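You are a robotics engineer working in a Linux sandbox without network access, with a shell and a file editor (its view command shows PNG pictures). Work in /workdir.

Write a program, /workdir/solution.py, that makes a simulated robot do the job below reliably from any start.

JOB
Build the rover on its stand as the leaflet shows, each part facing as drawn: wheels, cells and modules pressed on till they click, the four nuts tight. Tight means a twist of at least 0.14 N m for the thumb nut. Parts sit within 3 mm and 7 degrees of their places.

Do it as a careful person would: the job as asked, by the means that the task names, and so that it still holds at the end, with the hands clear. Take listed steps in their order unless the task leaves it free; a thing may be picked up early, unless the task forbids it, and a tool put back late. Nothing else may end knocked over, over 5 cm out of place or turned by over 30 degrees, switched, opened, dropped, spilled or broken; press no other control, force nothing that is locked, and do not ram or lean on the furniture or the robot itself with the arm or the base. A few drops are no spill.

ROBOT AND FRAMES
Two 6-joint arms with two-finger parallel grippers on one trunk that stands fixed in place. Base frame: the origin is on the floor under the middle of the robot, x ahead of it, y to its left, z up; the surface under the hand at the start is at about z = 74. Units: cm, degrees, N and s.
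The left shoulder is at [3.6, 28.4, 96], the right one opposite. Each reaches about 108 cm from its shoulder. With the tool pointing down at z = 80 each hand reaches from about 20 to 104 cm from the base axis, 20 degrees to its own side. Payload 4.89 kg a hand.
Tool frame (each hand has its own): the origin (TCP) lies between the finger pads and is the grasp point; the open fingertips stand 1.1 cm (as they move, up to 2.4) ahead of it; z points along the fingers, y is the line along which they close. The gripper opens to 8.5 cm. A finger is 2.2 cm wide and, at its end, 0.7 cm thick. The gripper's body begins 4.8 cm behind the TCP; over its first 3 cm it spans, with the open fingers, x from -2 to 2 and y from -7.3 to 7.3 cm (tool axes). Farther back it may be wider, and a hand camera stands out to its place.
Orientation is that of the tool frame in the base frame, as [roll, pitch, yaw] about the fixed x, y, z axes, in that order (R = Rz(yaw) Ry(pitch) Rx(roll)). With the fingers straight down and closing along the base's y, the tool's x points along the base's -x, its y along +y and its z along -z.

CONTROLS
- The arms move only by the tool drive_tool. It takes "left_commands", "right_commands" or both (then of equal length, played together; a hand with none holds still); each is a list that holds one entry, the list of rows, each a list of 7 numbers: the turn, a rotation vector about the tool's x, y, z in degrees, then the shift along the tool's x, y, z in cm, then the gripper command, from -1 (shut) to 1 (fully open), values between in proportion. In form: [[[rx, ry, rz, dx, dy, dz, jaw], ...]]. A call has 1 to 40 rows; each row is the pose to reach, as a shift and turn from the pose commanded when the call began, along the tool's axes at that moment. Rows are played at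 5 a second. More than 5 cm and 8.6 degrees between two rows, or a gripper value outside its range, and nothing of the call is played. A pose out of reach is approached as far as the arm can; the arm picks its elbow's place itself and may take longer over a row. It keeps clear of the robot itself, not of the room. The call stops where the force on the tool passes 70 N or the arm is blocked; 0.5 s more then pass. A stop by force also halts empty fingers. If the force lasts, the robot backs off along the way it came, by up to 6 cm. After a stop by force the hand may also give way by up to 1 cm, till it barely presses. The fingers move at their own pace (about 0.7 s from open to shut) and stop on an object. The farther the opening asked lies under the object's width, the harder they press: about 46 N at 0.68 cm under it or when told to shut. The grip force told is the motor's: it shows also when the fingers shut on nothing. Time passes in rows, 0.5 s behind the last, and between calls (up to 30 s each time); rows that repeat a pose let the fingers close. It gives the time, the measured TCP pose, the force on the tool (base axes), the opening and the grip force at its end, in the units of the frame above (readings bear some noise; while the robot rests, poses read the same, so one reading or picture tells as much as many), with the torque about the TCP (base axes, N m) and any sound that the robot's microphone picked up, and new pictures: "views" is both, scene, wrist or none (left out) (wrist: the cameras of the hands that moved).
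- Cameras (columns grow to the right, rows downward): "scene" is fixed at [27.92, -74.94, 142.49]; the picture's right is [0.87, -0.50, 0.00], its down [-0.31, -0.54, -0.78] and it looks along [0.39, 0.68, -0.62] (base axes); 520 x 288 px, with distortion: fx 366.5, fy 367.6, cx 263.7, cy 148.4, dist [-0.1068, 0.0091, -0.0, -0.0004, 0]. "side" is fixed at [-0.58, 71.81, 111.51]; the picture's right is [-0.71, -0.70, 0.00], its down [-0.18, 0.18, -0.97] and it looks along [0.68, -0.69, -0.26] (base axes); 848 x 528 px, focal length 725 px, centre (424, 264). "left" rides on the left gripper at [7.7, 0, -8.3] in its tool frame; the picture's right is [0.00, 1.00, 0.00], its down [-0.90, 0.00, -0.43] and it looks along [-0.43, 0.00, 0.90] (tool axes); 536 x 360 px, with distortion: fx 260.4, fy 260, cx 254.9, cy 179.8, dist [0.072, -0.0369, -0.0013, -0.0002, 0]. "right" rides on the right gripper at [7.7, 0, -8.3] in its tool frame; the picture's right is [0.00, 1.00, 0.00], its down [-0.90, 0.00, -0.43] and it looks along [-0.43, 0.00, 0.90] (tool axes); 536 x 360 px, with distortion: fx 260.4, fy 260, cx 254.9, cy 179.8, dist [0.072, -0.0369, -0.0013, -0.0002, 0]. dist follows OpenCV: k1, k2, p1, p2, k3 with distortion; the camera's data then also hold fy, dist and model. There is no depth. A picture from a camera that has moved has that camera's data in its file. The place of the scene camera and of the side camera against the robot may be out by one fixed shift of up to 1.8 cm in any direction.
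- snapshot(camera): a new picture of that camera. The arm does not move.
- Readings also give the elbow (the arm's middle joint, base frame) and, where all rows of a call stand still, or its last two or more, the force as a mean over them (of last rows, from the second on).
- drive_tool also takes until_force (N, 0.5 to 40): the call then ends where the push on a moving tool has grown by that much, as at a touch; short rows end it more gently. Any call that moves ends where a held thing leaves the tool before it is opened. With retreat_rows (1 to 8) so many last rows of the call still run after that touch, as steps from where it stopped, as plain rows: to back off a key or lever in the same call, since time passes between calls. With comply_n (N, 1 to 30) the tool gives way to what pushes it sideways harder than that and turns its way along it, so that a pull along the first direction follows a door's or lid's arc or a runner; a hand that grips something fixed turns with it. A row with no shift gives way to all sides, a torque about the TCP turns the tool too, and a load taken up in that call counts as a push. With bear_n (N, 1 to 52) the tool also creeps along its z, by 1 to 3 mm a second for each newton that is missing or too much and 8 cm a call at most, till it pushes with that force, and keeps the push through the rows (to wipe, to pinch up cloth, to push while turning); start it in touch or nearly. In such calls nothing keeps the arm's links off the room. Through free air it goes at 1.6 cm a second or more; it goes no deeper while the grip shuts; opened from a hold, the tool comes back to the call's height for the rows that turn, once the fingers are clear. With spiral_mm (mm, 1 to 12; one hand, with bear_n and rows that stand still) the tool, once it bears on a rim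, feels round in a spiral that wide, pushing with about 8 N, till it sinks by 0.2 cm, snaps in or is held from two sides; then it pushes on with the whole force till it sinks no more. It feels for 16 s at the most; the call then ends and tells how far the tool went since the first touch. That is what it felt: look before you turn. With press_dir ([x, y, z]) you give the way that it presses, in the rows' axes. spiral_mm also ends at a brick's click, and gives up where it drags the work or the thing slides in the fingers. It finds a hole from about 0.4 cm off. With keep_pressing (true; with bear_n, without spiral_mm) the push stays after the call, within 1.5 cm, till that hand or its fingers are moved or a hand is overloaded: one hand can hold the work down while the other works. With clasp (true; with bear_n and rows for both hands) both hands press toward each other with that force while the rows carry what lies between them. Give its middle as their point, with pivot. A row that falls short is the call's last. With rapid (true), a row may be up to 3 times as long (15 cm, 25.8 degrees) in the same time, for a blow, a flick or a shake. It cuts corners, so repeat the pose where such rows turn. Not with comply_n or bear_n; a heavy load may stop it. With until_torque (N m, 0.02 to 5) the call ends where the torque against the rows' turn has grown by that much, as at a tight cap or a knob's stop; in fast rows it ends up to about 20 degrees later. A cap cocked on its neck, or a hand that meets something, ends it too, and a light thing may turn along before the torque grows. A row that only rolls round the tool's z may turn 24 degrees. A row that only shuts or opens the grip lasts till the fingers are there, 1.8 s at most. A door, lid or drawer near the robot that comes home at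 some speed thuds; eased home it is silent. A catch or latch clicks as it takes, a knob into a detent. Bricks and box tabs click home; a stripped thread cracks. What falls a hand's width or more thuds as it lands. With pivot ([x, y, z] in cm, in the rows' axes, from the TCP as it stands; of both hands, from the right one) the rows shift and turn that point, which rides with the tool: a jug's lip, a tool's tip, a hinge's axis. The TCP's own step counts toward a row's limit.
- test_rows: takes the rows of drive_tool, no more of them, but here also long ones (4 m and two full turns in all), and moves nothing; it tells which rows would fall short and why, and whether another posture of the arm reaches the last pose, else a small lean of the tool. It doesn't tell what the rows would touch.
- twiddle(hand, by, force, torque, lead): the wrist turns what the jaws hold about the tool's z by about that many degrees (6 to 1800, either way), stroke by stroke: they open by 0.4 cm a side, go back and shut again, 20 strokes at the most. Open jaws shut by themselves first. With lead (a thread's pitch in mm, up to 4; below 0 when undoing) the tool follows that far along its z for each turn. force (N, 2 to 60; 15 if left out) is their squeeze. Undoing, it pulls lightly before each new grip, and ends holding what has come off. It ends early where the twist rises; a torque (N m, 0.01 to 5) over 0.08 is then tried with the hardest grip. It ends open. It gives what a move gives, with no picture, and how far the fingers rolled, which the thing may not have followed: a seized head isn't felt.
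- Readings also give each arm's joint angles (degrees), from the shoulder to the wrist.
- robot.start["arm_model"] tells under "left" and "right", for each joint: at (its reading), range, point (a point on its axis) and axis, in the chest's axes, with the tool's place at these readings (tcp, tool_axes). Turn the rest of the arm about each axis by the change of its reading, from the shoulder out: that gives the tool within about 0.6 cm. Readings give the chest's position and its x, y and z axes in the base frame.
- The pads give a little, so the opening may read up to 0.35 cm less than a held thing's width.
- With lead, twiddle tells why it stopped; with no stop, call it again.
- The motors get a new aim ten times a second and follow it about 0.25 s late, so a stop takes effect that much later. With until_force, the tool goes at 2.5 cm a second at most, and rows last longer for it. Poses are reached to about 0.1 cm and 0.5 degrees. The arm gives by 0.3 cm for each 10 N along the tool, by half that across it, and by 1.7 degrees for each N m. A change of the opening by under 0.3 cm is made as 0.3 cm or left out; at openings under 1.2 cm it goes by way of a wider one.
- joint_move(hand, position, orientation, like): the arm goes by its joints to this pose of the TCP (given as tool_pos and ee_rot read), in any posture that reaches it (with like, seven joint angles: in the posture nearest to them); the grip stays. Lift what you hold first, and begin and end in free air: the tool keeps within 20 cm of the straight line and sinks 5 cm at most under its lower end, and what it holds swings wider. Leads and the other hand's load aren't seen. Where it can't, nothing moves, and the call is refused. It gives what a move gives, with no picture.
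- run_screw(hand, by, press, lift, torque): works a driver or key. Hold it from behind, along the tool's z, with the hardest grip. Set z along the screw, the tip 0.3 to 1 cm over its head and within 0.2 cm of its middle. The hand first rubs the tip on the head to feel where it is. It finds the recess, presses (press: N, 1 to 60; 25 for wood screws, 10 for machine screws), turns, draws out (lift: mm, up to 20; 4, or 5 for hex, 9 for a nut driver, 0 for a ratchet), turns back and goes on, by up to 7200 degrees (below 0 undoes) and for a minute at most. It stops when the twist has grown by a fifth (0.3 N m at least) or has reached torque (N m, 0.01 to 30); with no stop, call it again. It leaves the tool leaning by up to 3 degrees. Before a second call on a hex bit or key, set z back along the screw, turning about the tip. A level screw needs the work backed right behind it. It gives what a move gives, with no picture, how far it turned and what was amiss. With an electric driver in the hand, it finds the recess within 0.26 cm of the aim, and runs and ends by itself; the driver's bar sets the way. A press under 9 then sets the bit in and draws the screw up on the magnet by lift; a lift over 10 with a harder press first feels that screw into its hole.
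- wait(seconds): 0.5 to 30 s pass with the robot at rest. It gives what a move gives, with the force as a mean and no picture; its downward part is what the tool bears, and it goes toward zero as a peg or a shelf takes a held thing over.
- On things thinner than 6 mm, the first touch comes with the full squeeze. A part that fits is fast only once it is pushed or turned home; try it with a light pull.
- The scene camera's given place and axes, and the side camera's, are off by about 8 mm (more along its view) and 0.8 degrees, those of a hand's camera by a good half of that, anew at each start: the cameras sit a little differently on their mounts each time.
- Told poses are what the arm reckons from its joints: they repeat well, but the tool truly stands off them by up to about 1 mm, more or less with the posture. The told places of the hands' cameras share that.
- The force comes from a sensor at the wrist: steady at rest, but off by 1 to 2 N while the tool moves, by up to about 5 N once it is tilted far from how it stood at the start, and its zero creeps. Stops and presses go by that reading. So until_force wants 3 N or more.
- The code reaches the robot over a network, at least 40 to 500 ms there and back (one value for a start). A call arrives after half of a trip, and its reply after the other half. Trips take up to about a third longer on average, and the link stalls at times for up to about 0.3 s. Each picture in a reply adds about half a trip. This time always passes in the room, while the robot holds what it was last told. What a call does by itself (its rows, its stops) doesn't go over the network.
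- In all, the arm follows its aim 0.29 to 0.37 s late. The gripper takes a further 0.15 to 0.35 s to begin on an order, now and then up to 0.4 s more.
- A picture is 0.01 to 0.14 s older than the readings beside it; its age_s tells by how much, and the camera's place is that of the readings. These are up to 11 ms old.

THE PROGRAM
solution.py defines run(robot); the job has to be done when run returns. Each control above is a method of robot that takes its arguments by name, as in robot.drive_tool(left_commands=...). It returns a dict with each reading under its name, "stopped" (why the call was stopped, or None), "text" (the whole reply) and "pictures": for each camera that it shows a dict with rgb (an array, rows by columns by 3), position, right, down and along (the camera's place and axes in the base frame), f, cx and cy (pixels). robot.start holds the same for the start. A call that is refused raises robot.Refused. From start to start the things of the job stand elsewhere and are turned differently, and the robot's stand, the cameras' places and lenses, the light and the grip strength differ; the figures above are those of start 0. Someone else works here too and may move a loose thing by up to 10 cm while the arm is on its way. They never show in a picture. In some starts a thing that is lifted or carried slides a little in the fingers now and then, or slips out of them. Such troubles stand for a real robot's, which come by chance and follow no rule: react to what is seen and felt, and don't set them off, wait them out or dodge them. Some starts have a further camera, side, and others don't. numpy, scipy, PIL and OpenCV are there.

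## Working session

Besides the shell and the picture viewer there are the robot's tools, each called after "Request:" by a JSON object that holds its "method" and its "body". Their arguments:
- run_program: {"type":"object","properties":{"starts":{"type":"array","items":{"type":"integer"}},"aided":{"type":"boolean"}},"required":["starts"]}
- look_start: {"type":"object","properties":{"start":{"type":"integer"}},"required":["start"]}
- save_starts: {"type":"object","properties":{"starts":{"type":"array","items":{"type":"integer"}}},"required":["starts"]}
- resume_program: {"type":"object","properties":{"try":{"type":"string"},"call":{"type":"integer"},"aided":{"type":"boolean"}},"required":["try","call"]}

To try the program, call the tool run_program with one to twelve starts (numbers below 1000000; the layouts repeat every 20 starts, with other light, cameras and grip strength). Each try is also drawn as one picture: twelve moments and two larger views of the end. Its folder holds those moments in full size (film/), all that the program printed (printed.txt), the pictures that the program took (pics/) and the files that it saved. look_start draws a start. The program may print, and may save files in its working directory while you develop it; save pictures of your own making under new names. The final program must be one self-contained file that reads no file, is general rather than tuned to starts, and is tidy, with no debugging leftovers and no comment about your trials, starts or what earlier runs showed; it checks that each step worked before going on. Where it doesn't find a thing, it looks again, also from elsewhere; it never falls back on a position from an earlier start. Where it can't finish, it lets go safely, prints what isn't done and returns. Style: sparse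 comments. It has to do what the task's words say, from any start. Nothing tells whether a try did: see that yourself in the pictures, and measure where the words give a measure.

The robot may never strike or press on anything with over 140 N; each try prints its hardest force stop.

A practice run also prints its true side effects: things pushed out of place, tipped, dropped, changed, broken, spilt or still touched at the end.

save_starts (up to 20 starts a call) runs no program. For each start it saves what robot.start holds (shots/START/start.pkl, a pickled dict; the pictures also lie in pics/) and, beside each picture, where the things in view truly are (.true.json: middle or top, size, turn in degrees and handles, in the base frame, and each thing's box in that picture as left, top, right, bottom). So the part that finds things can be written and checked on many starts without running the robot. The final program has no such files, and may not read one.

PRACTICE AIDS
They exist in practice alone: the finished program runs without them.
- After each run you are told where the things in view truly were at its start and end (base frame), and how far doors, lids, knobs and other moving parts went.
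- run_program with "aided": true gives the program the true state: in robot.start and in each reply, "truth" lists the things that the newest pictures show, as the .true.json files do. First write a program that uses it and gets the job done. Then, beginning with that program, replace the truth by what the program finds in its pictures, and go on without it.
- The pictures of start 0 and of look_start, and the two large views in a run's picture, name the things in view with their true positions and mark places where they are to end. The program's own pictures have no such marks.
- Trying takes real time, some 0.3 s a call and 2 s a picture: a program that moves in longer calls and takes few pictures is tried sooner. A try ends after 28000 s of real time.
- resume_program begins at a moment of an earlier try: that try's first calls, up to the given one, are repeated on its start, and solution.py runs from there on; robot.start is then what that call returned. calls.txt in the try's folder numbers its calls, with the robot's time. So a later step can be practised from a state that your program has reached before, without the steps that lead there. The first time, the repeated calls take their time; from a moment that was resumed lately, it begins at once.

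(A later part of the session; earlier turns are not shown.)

```bash
cd /workdir; wc -l src/*.py dev/*.py
```

```text
   236 src/a_geometry.py
    24 src/b_colours.py
   190 src/c_models.py
   171 src/d_vision.py
   209 src/e_search.py
   246 src/f_world.py
   173 src/g_arm.py
   245 src/h_plan.py
   140 src/i_moves.py
   297 src/j_build.py
    32 dev/ba.py
    11 dev/crop.py
    19 dev/d1.py
    29 dev/d2.py
    17 dev/d3.py
    13 dev/d4.py
    14 dev/d5.py
    54 dev/dims.py
    18 dev/e1.py
    24 dev/e2.py
    28 dev/e3.py
    13 dev/e4.py
    18 dev/e5.py
    28 dev/fd.py
    31 dev/geo.py
     9 dev/leaf.py
    18 dev/mont.py
    42 dev/off.py
    12 dev/p1.py
     6 dev/p2.py
    11 dev/px.py
    65 dev/rec.py
     8 dev/sv.py
    20 dev/t1.py
    36 dev/t10.py
    26 dev/t11.py
    12 dev/t12.py
    14 dev/t2.py
     3 dev/t3.py
    21 dev/t4.py
    10 dev/t5.py
    29 dev/t6.py
    17 dev/t7.py
    11 dev/t8.py
    23 dev/t9.py
    41 dev/xlib.py
  2714 total
```

```bash
cd /workdir; cat src/a_geometry.py src/b_colours.py src/c_models.py
```

```text
"""Builds the rover on its stand, in the leaflet's order.

Parts are modelled as unions of boxes and cylinders and found by fitting these models to the
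hand cameras' pictures. Grasps are planned against the same models. Units: cm, degrees, N.
"""
import contextlib
import copy
import functools
import itertools
import re

import cv2
import numpy as np
from scipy.sparse.csgraph import dijkstra
from scipy.spatial import ConvexHull, cKDTree
from scipy.spatial.transform import Rotation

X, Y, Z = np.eye(3)
HANDS = ('left', 'right')
TABLE = 74.0


# ---------------------------------------------------------------- geometry

def unit(v):
    return v / np.maximum(np.linalg.norm(v, axis=-1, keepdims=True), 1e-12)


def frame(rotation=np.eye(3), origin=(0, 0, 0)):
    pose = np.eye(4)
    pose[:3, :3], pose[:3, 3] = rotation, origin
    return pose


def shift(*vector):
    return frame(origin=np.hstack(vector))


def spin(axis, degrees):
    return frame(Rotation.from_rotvec(unit(np.asarray(axis, float)) * degrees, degrees=True).as_matrix())


def inverse(pose):
    return frame(pose[:3, :3].T, -pose[:3, :3].T @ pose[:3, 3])


def apply(pose, points):
    return np.asarray(points, float) @ pose[:3, :3].T + pose[:3, 3]


def moved(pose, origin):
    return frame(pose[:3, :3], origin)


def twisted(pose, twist):
    """The pose turned about its own origin by twist[:3] (radians, base axes) and shifted by twist[3:]."""
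    return frame(Rotation.from_rotvec(twist[:3]).as_matrix() @ pose[:3, :3], pose[:3, 3] + twist[3:])


def twist_between(start, end):
    return np.r_[Rotation.from_matrix(end[:3, :3] @ start[:3, :3].T).as_rotvec(), end[:3, 3] - start[:3, 3]]


def gap(a, b):
    """Distance and angle between two poses."""
    twist = twist_between(a, b)
    return np.linalg.norm(twist[3:]), np.degrees(np.linalg.norm(twist[:3]))


def angle(a, b):
    return np.degrees(np.arccos(np.clip(unit(a) @ unit(b), -1, 1)))


def swing(source, target):
    """The least turn that takes one direction into another."""
    axis = np.cross(source, target)
    if np.linalg.norm(axis) < 1e-9:
        axis = np.cross(source, X if abs(unit(source)[0]) < 0.9 else Y)
    return spin(axis, angle(source, target))


def spaced(length, step):
    """Evenly spread values in (-1, 1) for a stretch of that length."""
    count = max(1, int(np.ceil(length / step)))
    return (np.arange(count) + 0.5) / count * 2 - 1


def box(material, xs, ys, zs):
    low, high = np.sort([xs, ys, zs]).T
    return [(False, (low + high) / 2, np.eye(3), (high - low) / 2, MATERIALS.index(material))]


def rod(material, radius, xs, ys, zs):
    """A cylinder along the one coordinate that is given as a pair."""
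    spans = [np.atleast_1d(s) for s in (xs, ys, zs)]
    along = int(np.argmax([len(s) for s in spans]))
    axes = np.roll(np.eye(3), along + 1, axis=0)
    half = np.array([radius, radius, np.ptp(spans[along]) / 2])
    return [(True, np.array([s.mean() for s in spans]), axes, half, MATERIALS.index(material))]


def both(half, middle=0.0):
    return middle - half, middle + half


def plate(material, half_x, half_y, radius, zs):
    prims = box(material, both(half_x), both(half_y - radius), zs) + box(material, both(half_x - radius), both(half_y), zs)
    for x, y in itertools.product(both(half_x - radius), both(half_y - radius)):
        prims += rod(material, radius, x, y, zs)
    return prims


def walls(material, xs, ys, zs, thickness):
    """Four walls round the opening xs by ys."""
    (x0, x1), (y0, y1), t = sorted(xs), sorted(ys), thickness
    return (box(material, (x0 - t, x0), (y0 - t, y1 + t), zs) + box(material, (x1, x1 + t), (y0 - t, y1 + t), zs)
            + box(material, (x0 - t, x1 + t), (y0 - t, y0), zs) + box(material, (x0 - t, x1 + t), (y1, y1 + t), zs))


class Shape:
    """A union of boxes and cylinders (round ones lie along their own z)."""

    def __init__(self, round_, centre, axes, half, material):
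        self.round, self.centre, self.axes, self.half, self.material = round_, centre, axes, half, material

    @classmethod
    def of(cls, prims):
        return cls(*(np.array(column) for column in zip(*prims)))

    @classmethod
    def union(cls, shapes):
        return cls(*(np.concatenate(column) for column in zip(*(s.columns() for s in shapes))))

    def columns(self):
        return self.round, self.centre, self.axes, self.half, self.material

    def __len__(self):
        return len(self.round)

    def __getitem__(self, chosen):
        return Shape(*(column[chosen] for column in self.columns()))

    def at(self, pose):
        return Shape(self.round, apply(pose, self.centre), pose[:3, :3] @ self.axes, self.half, self.material)

    def points(self, index, local):
        """Points given in units of their primitives' half sizes."""
        return self.centre[index] + np.einsum('nij,nj->ni', self.axes[index], local * self.half[index])

    def distance(self, points):
        """Signed distance of each point from the shape."""
        local = np.abs((points[None] - self.centre[:, None]) @ self.axes)
        out = local - self.half[:, None]
        out[self.round, :, 0] = np.hypot(local[self.round, :, 0], local[self.round, :, 1]) - self.half[self.round, :1]
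        out[self.round, :, 1] = -1e3
        beyond = np.maximum(out, 0)
        deepest = np.maximum(np.maximum(out[..., 0], out[..., 1]), out[..., 2])
        return (np.sqrt(np.einsum('mni,mni->mn', beyond, beyond)) + np.minimum(deepest, 0)).min(0)

    def cast(self, eye, rays):
        """For unit rays from the eye: distance to the first hit, its primitive (-1: none) and its normal."""
        count = len(rays)
        depth, index, normal = np.full(count, np.inf), np.full(count, -1), np.zeros((count, 3))
        offset = self.centre - eye
        reach = np.einsum('mi,mi->m', offset, offset) - np.einsum('mi,mi->m', self.half, self.half)
        prim, ray = np.nonzero(offset @ rays.T > np.where(reach > 0, np.sqrt(np.abs(reach)), -np.inf)[:, None])
        origin = np.einsum('mi,mij->mj', -offset, self.axes)[prim]
        way = np.einsum('ni,nij->nj', rays[ray], self.axes[prim])
        way[np.abs(way) < 1e-9] = 1e-9
        half, is_round = self.half[prim], self.round[prim]
        middle, spread = -origin / way, half / np.abs(way)
        o, w = origin[is_round, :2], way[is_round, :2]
        square = np.einsum('ni,ni->n', w, w)
        centre = -np.einsum('ni,ni->n', o, w) / square
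        chord = centre ** 2 - (np.einsum('ni,ni->n', o, o) - half[is_round, 0] ** 2) / square
        middle[is_round, :2] = centre[:, None]
        spread[is_round, :2] = np.where(chord > 0, np.sqrt(np.abs(chord)), -1.0)[:, None]
        enter = middle - spread
        face, near = enter.argmax(1), enter.max(1)
        hits = np.nonzero((near < (middle + spread).min(1)) & (near > 0))[0]
        hits = hits[np.argsort(-near[hits])]
        first = np.full(count, -1)
        first[ray[hits]] = hits
        seen = first >= 0
        hits = first[seen]
        local = -np.eye(3)[face[hits]] * np.sign(way[hits])
        side = is_round[hits] & (face[hits] < 2)
        local[side] = unit((origin[hits] + way[hits] * near[hits, None])[side] * (1, 1, 0))
        depth[seen], index[seen] = near[hits], prim[hits]
        normal[seen] = np.einsum('nij,nj->ni', self.axes[prim[hits]], local)
        return depth, index, normal

    def creases(self, step):
        """Samples along the box edges and cylinder rims: primitive, local place, local direction."""
        rows = []
        for i, half in enumerate(self.half):
            if self.round[i]:
                a = np.pi * spaced(max(2 * np.pi * half[0], 10 * step), step)
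                for z in (-1, 1) if half[2] > 0.02 else (1,):
                    rows.append(np.c_[a * 0 + i, np.cos(a), np.sin(a), a * 0 + z, -np.sin(a), np.cos(a), a * 0])
                continue
            for k in range(3):
                t = spaced(2 * half[k], step)
                for a, b in itertools.product((-1, 1), repeat=2) if half[k] > 0.06 else ():
                    place = np.roll(np.c_[t, t * 0 + a, t * 0 + b], k, axis=1)
                    rows.append(np.c_[t * 0 + i, place, np.tile(np.eye(3)[k], (len(t), 1))])
        return np.vstack(rows)

    def outlines(self, eye, step):
        """Samples along the cylinders' sides as the eye sees them, in the form of creases()."""
        rows = [np.zeros((0, 7))]
        for i in np.nonzero(self.round & (self.half[:, 2] > 0.06))[0]:
            x, y, _ = (eye - self.centre[i]) @ self.axes[i]
            if np.hypot(x, y) > 1.5 * self.half[i, 0]:
                t = spaced(2 * self.half[i, 2], step)
                for a in both(np.arccos(self.half[i, 0] / np.hypot(x, y)), np.arctan2(y, x)):
                    rows.append(np.c_[t * 0 + i, t * 0 + np.cos(a), t * 0 + np.sin(a), t, t * 0, t * 0, t * 0 + 1])
        return np.vstack(rows)

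    def skin(self, step):
        """Points that cover the outer surface, edges included."""
        index, local = [], []
        for i, half in enumerate(self.half):
            x, y, z = (np.linspace(-1, 1, int(np.ceil(2 * h / step)) + 1) for h in half)
            if self.round[i]:
                a = np.pi * spaced(max(2 * np.pi * half[0], 8 * step), step)
                grid = np.array([(np.cos(b), np.sin(b), c) for b in a for c in z]
                                + [(p, q, c) for p in x for q in y for c in (-1, 1) if p * p + q * q < 0.9])
            else:
                grid = np.stack(np.meshgrid(x, y, z), -1).reshape(-1, 3)
                grid = grid[np.abs(grid).max(1) > 0.999]
            index.append(np.full(len(grid), i))
            local.append(grid)
        points = self.points(np.concatenate(index), np.vstack(local))
        points = points[np.concatenate([self.distance(p) for p in np.array_split(points, len(points) // 2000 + 1)]) > -0.02]
        return points[np.unique(np.round(points / (0.4 * step)), axis=0, return_index=True)[1]]


# ---------------------------------------------------------------- models

# Per material, in hundredths: the colour of an upward face against the table's, then two clusters
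# of its tints (share, mean, lower triangle of the covariance's root).
LOOKS = {
    'table': ((100, 100, 100), (1, -61, 1, 0, 24, -1, 2, 0, 0, 3), (99, 10, 0, 0, 14, 0, 2, 1, 0, 2)),
    'black': ((48, 41, 47), (78, -69, 10, 7, 31, 1, 4, 3, 1, 5), (22, -94, 15, -5, 33, 1, 19, 8, -1, 13)),
    'deck': ((68, 61, 75), (97, -33, 9, 17, 15, 0, 2, 1, 0, 2), (3, -88, 6, 2, 34, 1, 9, 0, -5, 5)),
    'grey': ((124, 112, 129), (56, 27, 10, 13, 13, 0, 2, 1, 0, 2), (44, -32, 7, 4, 22, 1, 6, 1, 0, 4)),
    'steel': ((135, 124, 142), (57, 29, 9, 13, 25, -1, 3, 2, -2, 4), (43, -24, 8, 1, 15, 0, 8, 1, 1, 4)),
    'white': ((158, 142, 158), (62, 28, 10, 8, 21, 0, 3, 3, -2, 4), (38, -12, 10, 0, 20, -1, 4, 2, 0, 4)),
    'red': ((151, 55, 55), (71, -24, 88, -1, 20, -5, 10, 2, -2, 3), (29, -55, 59, -1, 41, -18, 20, 6, 0, 5)),
    'orange': ((178, 89, 46), (60, -12, 60, -53, 16, -4, 6, 8, -6, 7), (40, -63, 67, -66, 16, -3, 7, 7, -17, 9)),
    'wood': ((143, 110, 88), (39, 26, 19, -15, 10, 0, 7, 1, -3, 4), (61, 10, 28, -21, 19, 0, 3, 2, -2, 3)),
    'yellow': ((155, 125, 58), (70, 1, 22, -69, 25, -7, 7, 27, -10, 19), (30, -59, 33, -66, 25, -13, 16, 27, -17, 21)),
    'brass': ((133, 102, 42), (34, 0, 13, -28, 44, -4, 5, 19, -13, 16), (66, -56, 32, -82, 40, -2, 4, 14, -8, 16)),
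    'pcb': ((38, 86, 57), (23, -7, -19, -9, 36, 14, 9, 12, 4, 4), (77, -54, -62, -34, 16, 1, 15, 1, 5, 3)),
    'teal': ((50, 106, 117), (33, -69, -57, 3, 15, -1, 13, 1, -2, 4), (67, -11, -59, 9, 14, 3, 11, 1, -1, 2)),
    'blue': ((57, 80, 155), (90, -7, -29, 60, 16, 3, 6, -2, -3, 3), (10, -57, -24, 50, 25, 3, 8, -3, -10, 5)),
    'purple': ((97, 55, 132), (64, -21, 51, 81, 19, 0, 6, 0, 6, 5), (36, -18, 34, 56, 35, 0, 10, 0, 14, 6))}
MATERIALS = list(LOOKS)
PALETTE = np.array([look[0] for look in LOOKS.values()]) / 100


# The stand's frame: origin on the table under the chassis' middle, the motors toward +x.
# A part's frame has the stand's axes when the part is in its place (the left one of a pair).
FLOOR, DECK_TOP = 2.6, 6.6
STUDS = ((8.4, 4.6), (8.4, -4.6), (-8.2, 4.0), (-8.2, -4.0))
STUD_TOP = 7.55
CELL_ROWS = (-2.4, -5.6)
HOLDER_TOP = 1.2


def chassis_prims():
    def up(height):
        return FLOOR, FLOOR + height

    prims = plate('red', 9.5, 6.0, 1.1, (FLOOR - 0.4, FLOOR))
    for x, y in STUDS:
        prims += rod('red', 0.27, x, y, (FLOOR, 5.7)) + rod('steel', 0.29, x, y, (5.7, 7.2)) + rod('steel', 0.19, x, y, (7.2, STUD_TOP))
    for s in (-1, 1):
        prims += walls('red', (0.28, 6.92), (s * 3.58, s * 5.63), up(0.7), 0.31)
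        prims += box('red', (0.2, 2.8), (s * 3.27, s * 3.58), up(2.0))
        for xs in ((0.2, 1.1), (1.9, 2.8)):
            prims += box('red', xs, (s * 5.63, s * 5.94), up(2.0))
        for x in CELL_ROWS:
            prims += box('yellow' if s < 0 else 'black', both(0.9, x), (s * 3.35, s * 3.8), up(1.7))
            for k in (-1, 1):
                prims += box('black', (x + k * 0.98, x + k * 1.25), (s * 2.23, s * 2.88), up(1.1))
    for x in CELL_ROWS:
        prims += box('black', both(0.6, x), both(3.35), up(0.14))
    return prims


def trays_shape():
    """The stand, the module holder, the cell rack and the wheel chocks."""
    prims = box('wood', (-4.2, 10.2), (-26.3, -12.7), (0, HOLDER_TOP)) + box('wood', (-6.17, 2.23), (14.65, 23.45), (0, 0.35))
    prims += box('wood', (-3.0, 9.0), both(3.2), (0, FLOOR - 0.4))
    for x in (2.0, 6.2):
        prims += rod('steel', 0.29, x, 0, (FLOOR - 0.4, FLOOR + 0.8))
    for x, y, half_x, half_y in ((7.2, -17.3, 0.35, 1.85), (-0.6, -23.7, 0.45, 0.45), (-0.6, -16.9, 0.3, 0.75), (7.2, -23.9, 0.3, 0.85)):
        prims += box('black', both(half_x, x), both(half_y, y), both(0.01, HOLDER_TOP))
    for x, y in itertools.product((-5.23, -3.37, -0.63, 1.23), (16.45, 21.65)):
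        prims += box('black', both(0.17, x), both(0.37, y), (0.35, 0.7))
    for y in (-23.5, 23.5):
        prims += box('wood', (-17.2, -10.8), both(2.2, y), (0, 0.4))
        for x in (-15.7, -11.9):
            prims += box('black', both(0.2, x), both(1.0, y), (0.4, 1.1))
    return Shape.of(prims)


TRAYS = trays_shape()
LEAN = spin(Y, 24.5)
LEAFLET = Shape.of(box('white', (0, 0.3), both(21.1), (0, 29.8))).at(LEAN)
EASEL = Shape.union([Shape.of(box('white', (-0.15, 0.5), both(21.4), (-0.3, 30))).at(LEAN), Shape.of(box('grey', (0, 14), both(21.5), (0, 0.4)))])


def fingertip(opening):
    """How far the fingertips stand ahead of the TCP."""
    return np.sqrt(5.75 ** 2 - (opening / 2 - 0.55) ** 2) - 3.35


def finger_shape(opening, closed=None):
    """The fingers and their links in the tool frame; with closed, all that they sweep in closing so far."""
    inner = opening if closed is None else closed
    tip, back = max(fingertip(opening), fingertip(inner)), fingertip(opening)
    prims = []
    for s in (-1, 1):
        for half_x, outer, zs in ((1.1, 0.7, (back - 3.8, tip)), (1.1, 1.25, (back - 3.8, tip - 0.65)),
                                  (1.5, 2.4, (back - 4.6, tip - 3.75)), (1.95, 4.0, (back - 7.5, tip - 4.35))):
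            prims += box('black', both(half_x), (s * inner / 2, s * min(opening / 2 + outer, 7.5)), zs)
    return Shape.of(prims)


HAND_BODY = Shape.of(box('black', both(2.2), both(4.3), (-10, -4.7)) + box('black', both(2.2), both(7.5), (-10, -5.5))
                     + rod('black', 4.3, 0, 0, (-31, -8.8)) + box('black', (-6.1, 0), both(2.5), (-13, -8.0))
                     + box('black', (0, 10.5), both(2.0), (-13.2, -7.8)))


def turns(axis, count):
    return [spin(axis, 360 * k / count) for k in range(count)]


TWINS = {'deck': [spin(Z, 180)], 'board': [spin(Z, 180)], 'motor': turns(X, 4)[1:], 'wheel': [spin(Z, 180)],
         'nut': [shift(0, 0, 1.3) @ spin(X, 180)]}
STEADY = {'wheel': [Y, -Y], 'cell': [X], 'sonar': [X, -X], 'radio': [X, Z], 'motor': [Z, -Z, Y], 'nut': [Z, X], 'spacer': [Z, X],
          'driver': [(-0.985, 0, 0.17), Z, -Z]}


class Kind:
    """A sort of part.

    same: turns that leave it alike; keys: the colours to look for;
    grips: (closing axis, width, middle of the gripped faces, their half sizes) in its frame.
    """

    def __init__(self, name, count, prims, keys, same, grips, axis=None):
        self.name, self.count, self.shape, self.same, self.grips, self.axis = name, count, Shape.of(prims), same, grips, axis
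        self.keys = [MATERIALS.index(key) for key in keys]
        self.skin = self.shape.skin({'deck': 0.5, 'chassis': 0.3}.get(name, 0.25))
        self.middle = self.skin.mean(0)
        self.radius = np.linalg.norm(self.skin - self.middle, axis=1).max()
        self.key_middle = self.skin[self.shape[np.isin(self.shape.material, self.keys)].distance(self.skin) < 0.02].mean(0)
        self.key_height = {'wheel': 3.0, 'spacer': 2.4, 'deck': 1.8, 'motor': 1.6}.get(name, 1.2)
        self.asides = (0, -0.4, 0.4) if name in ('sonar', 'radio', 'driver', 'motor') else (0,)
        self.twins, self.steady = TWINS.get(name, []), [swing(np.array(up), Z) for up in STEADY.get(name, [Z])]
        self.least_patch = {'wheel': 2.5, 'driver': 0.3, 'nut': 0.6, 'spacer': 0.4}.get(name, 1.0)

    def squared(self, pose):
        """A round part's pose, turned about its axis so that its x lies level."""
        if self.axis is None:
            return pose
        axis = pose[:3, :3] @ self.axis
        level = unit(np.cross(axis, Z)) if abs(axis[2]) < 0.98 else unit(X - axis[0] * axis)
        return pose @ spin(self.axis, np.degrees(np.arctan2(np.cross(pose[:3, 0], level) @ axis, pose[:3, 0] @ level)))

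    def turn_between(self, pose, others):
        """The least turn in degrees from one pose to each of the others."""
        traces = np.einsum('sij,...ij->s...', (pose @ np.array(self.same))[:, :3, :3], others[..., :3, :3])
        return np.degrees(np.arccos(np.clip((traces.max(0) - 1) / 2, -1, 1)))


def deck_prims():
    prims = plate('deck', 9.5, 5.8, 1.1, (-0.4, 0)) + box('orange', both(0.45), both(2.5), (0, 2.37))
    for x, y, half_x, half_y in ((4.8, 0, 0.35, 1.85), (-4.2, 3.0, 0.45, 0.45), (-7.6, 0, 0.3, 0.76)):
        prims += walls('white', both(half_x, x), both(half_y, y), (0, 0.8), 0.3)
    for x, y in STUDS:
        prims += rod('black', 0.35, x, y, both(0.01))
    return prims


def board_prims():
    top = 0.96
    return (box('pcb', both(2.1), both(2.7), (0.8, top)) + box('black', both(1.98), both(2.58), (0, 0.8))
            + box('black', both(0.28), both(1.78), (-0.7, 0)) + walls('white', both(0.28, 0.6), both(0.82, 0.9), (top, top + 0.7), 0.31)
            + box('black', (-0.4, 0.9), (-2.1, -0.8), (top, top + 0.15)) + box('steel', (-2.05, -1.3), (0.82, 1.98), (top, top + 0.37))
            + rod('steel', 0.3, -1.4, -1.0, (top, top + 0.5)) + rod('steel', 0.3, -1.4, -1.9, (top, top + 0.5)))


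def driver_prims():
    prims = (box('red', both(0.9), both(1.3), (0.6, 0.78)) + box('black', both(0.8), both(1.2), (0, 0.6))
             + box('black', both(0.23), both(0.78), (-0.58, 0)) + box('grey', both(0.7), both(0.8), (0.78, 0.98)))
    for y in np.linspace(-0.72, 0.72, 5):
        prims += box('grey', both(0.7), both(0.08, y), (0.98, 1.7))
    return prims + box('black', both(0.66), both(0.7), (0.98, 1.66))


ONE = [np.eye(4)]
KINDS = {kind.name: kind for kind in (
    Kind('chassis', 1, chassis_prims(), ('red',), ONE, []),
    Kind('deck', 1, deck_prims(), ('orange',), ONE, [(X, 0.9, (0, 0, 1.4), (0, 2.5, 0.95))]),
    Kind('wheel', 2, rod('black', 2.78, 0, both(0.98), 0) + rod('brass', 2.2, 0, both(0.99), 0) + rod('brass', 0.62, 0, (-1.2, 0), 0),
         ('black', 'brass'), turns(Y, 24), [(X, 5.6, (0, 0, 0), (0, 1.0, 0.9))], Y),
    Kind('cell', 2, rod('purple', 0.9, 0, (-2.3, 3.25), 0) + rod('yellow', 0.9, 0, (-3.25, -2.3), 0),
         ('purple',), turns(Y, 24), [(X, 1.8, (0, 0, 0), (0, 1.1, 0.45))], Y),
    Kind('sonar', 1, box('blue', (-0.1, 0.58), both(2.19), (0.6, 2.78)) + box('black', both(0.58), both(1.1), (0, 0.6))
         + box('black', both(0.23), both(0.7), (-0.68, 0)) + rod('steel', 0.8, (-1.2, -0.1), 1.1, 1.7) + rod('steel', 0.8, (-1.2, -0.1), -1.1, 1.7),
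         ('blue',), ONE, [(Y, 4.4, (0.24, 0, 1.7), (0.3, 0, 1.05))]),
    Kind('radio', 1, box('teal', both(0.97), both(0.97), (0, 1.58)) + box('black', both(0.39), both(0.39), (-0.68, 0))
         + rod('brass', 0.3, 0, 0, (1.58, 2.0)) + rod('black', 0.27, 0, 0, (2.0, 4.45)),
         ('teal',), turns(Z, 4), [(X, 2.0, (0, 0, 0.8), (0, 0.9, 0.7))]),
    Kind('board', 1, board_prims(), ('pcb',), ONE, [(X, 4.2, (0, 0, 0.6), (0, 1.1, 0.35)), (Y, 5.4, (0, 0, 0.6), (1.1, 0, 0.35))]),
    Kind('motor', 2, box('grey', (-3.28, 0.92), both(1.0), both(1.12)) + rod('steel', 0.93, (0.92, 2.83), 0, 0)
         + rod('black', 0.93, (2.83, 3.24), 0, 0) + rod('brass', 0.26, -2.1, (1.0, 2.55), 0),
         ('grey',), ONE, [(Y, 2.0, (0.2, 0, 0), (0.7, 0, 1.1)), (X, 6.5, (0, 0, 0), (0, 0.8, 0.8))]),
    Kind('nut', 4, rod('brass', 1.08, 0, 0, (0.33, 1.3)) + rod('brass', 0.7, 0, 0, (0, 0.33)) + rod('black', 0.38, 0, 0, (-0.01, 1.31)),
         ('brass',), turns(Z, 24), [(X, 2.2, (0, 0, 0.8), (0, 0.15, 0.45))], Z),
    Kind('spacer', 4, rod('white', 0.69, 0, 0, both(1.79)) + rod('black', 0.33, 0, 0, both(1.8)),
         ('white',), [a @ b for a in turns(X, 2) for b in turns(Z, 24)], [(X, 1.4, (0, 0, 0), (0, 0.1, 1.7))], Z),
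    Kind('driver', 1, driver_prims(), ('black', 'red'), turns(Z, 2),
         [(Y, 2.6, (0, 0, 0.45), (0.8, 0, 0.33)), (X, 1.8, (0, 0, 0.45), (0, 1.1, 0.33))]))}
CHASSIS = KINDS['chassis'].shape


def placed(x, y, z, turn=np.eye(4)):
    return shift(x, y, z) @ turn


# For each step: the part, how deep it goes in, what makes it fast, what it sits on, and its places.
PLUG = 0.7
STEPS = (('motor', 2.0, None, 'chassis', [placed(3.6, 4.6, 3.76), placed(3.6, -4.6, 3.76, spin(X, 180))]),
         ('wheel', 0.95, 'click', 'chassis', [placed(1.5, 7.35, 3.76), placed(1.5, -7.35, 3.76, spin(Z, 180))]),
         ('cell', 1.6, 'click', 'chassis', [placed(x, 0, 3.74) for x in CELL_ROWS]),
         ('spacer', STUD_TOP - FLOOR, None, 'chassis', [placed(x, y, FLOOR + 1.8) for x, y in STUDS]),
         ('deck', STUD_TOP - DECK_TOP + 0.4, None, 'chassis', [placed(0, 0, DECK_TOP)]),
         ('nut', STUD_TOP - DECK_TOP, 'thread', 'chassis', [placed(x, y, DECK_TOP) for x, y in STUDS]),
         ('board', PLUG, 'click', 'deck', [placed(4.8, 0, 0.8)]),
         ('driver', 0.6, 'click', 'board', [placed(0.6, 0.9, 1.66)]),
         ('sonar', PLUG, 'click', 'deck', [placed(-7.6, 0, 0.8)]),
         ('radio', PLUG, 'click', 'deck', [placed(-4.2, 3.0, 0.8)]))
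WIDE_SLOT = (7.2, -17.3)
SLOTS = {'board': [WIDE_SLOT], 'radio': [(-0.6, -23.7)], 'sonar': [WIDE_SLOT, (-0.6, -16.9)], 'driver': [WIDE_SLOT, (7.2, -23.9)]}
```

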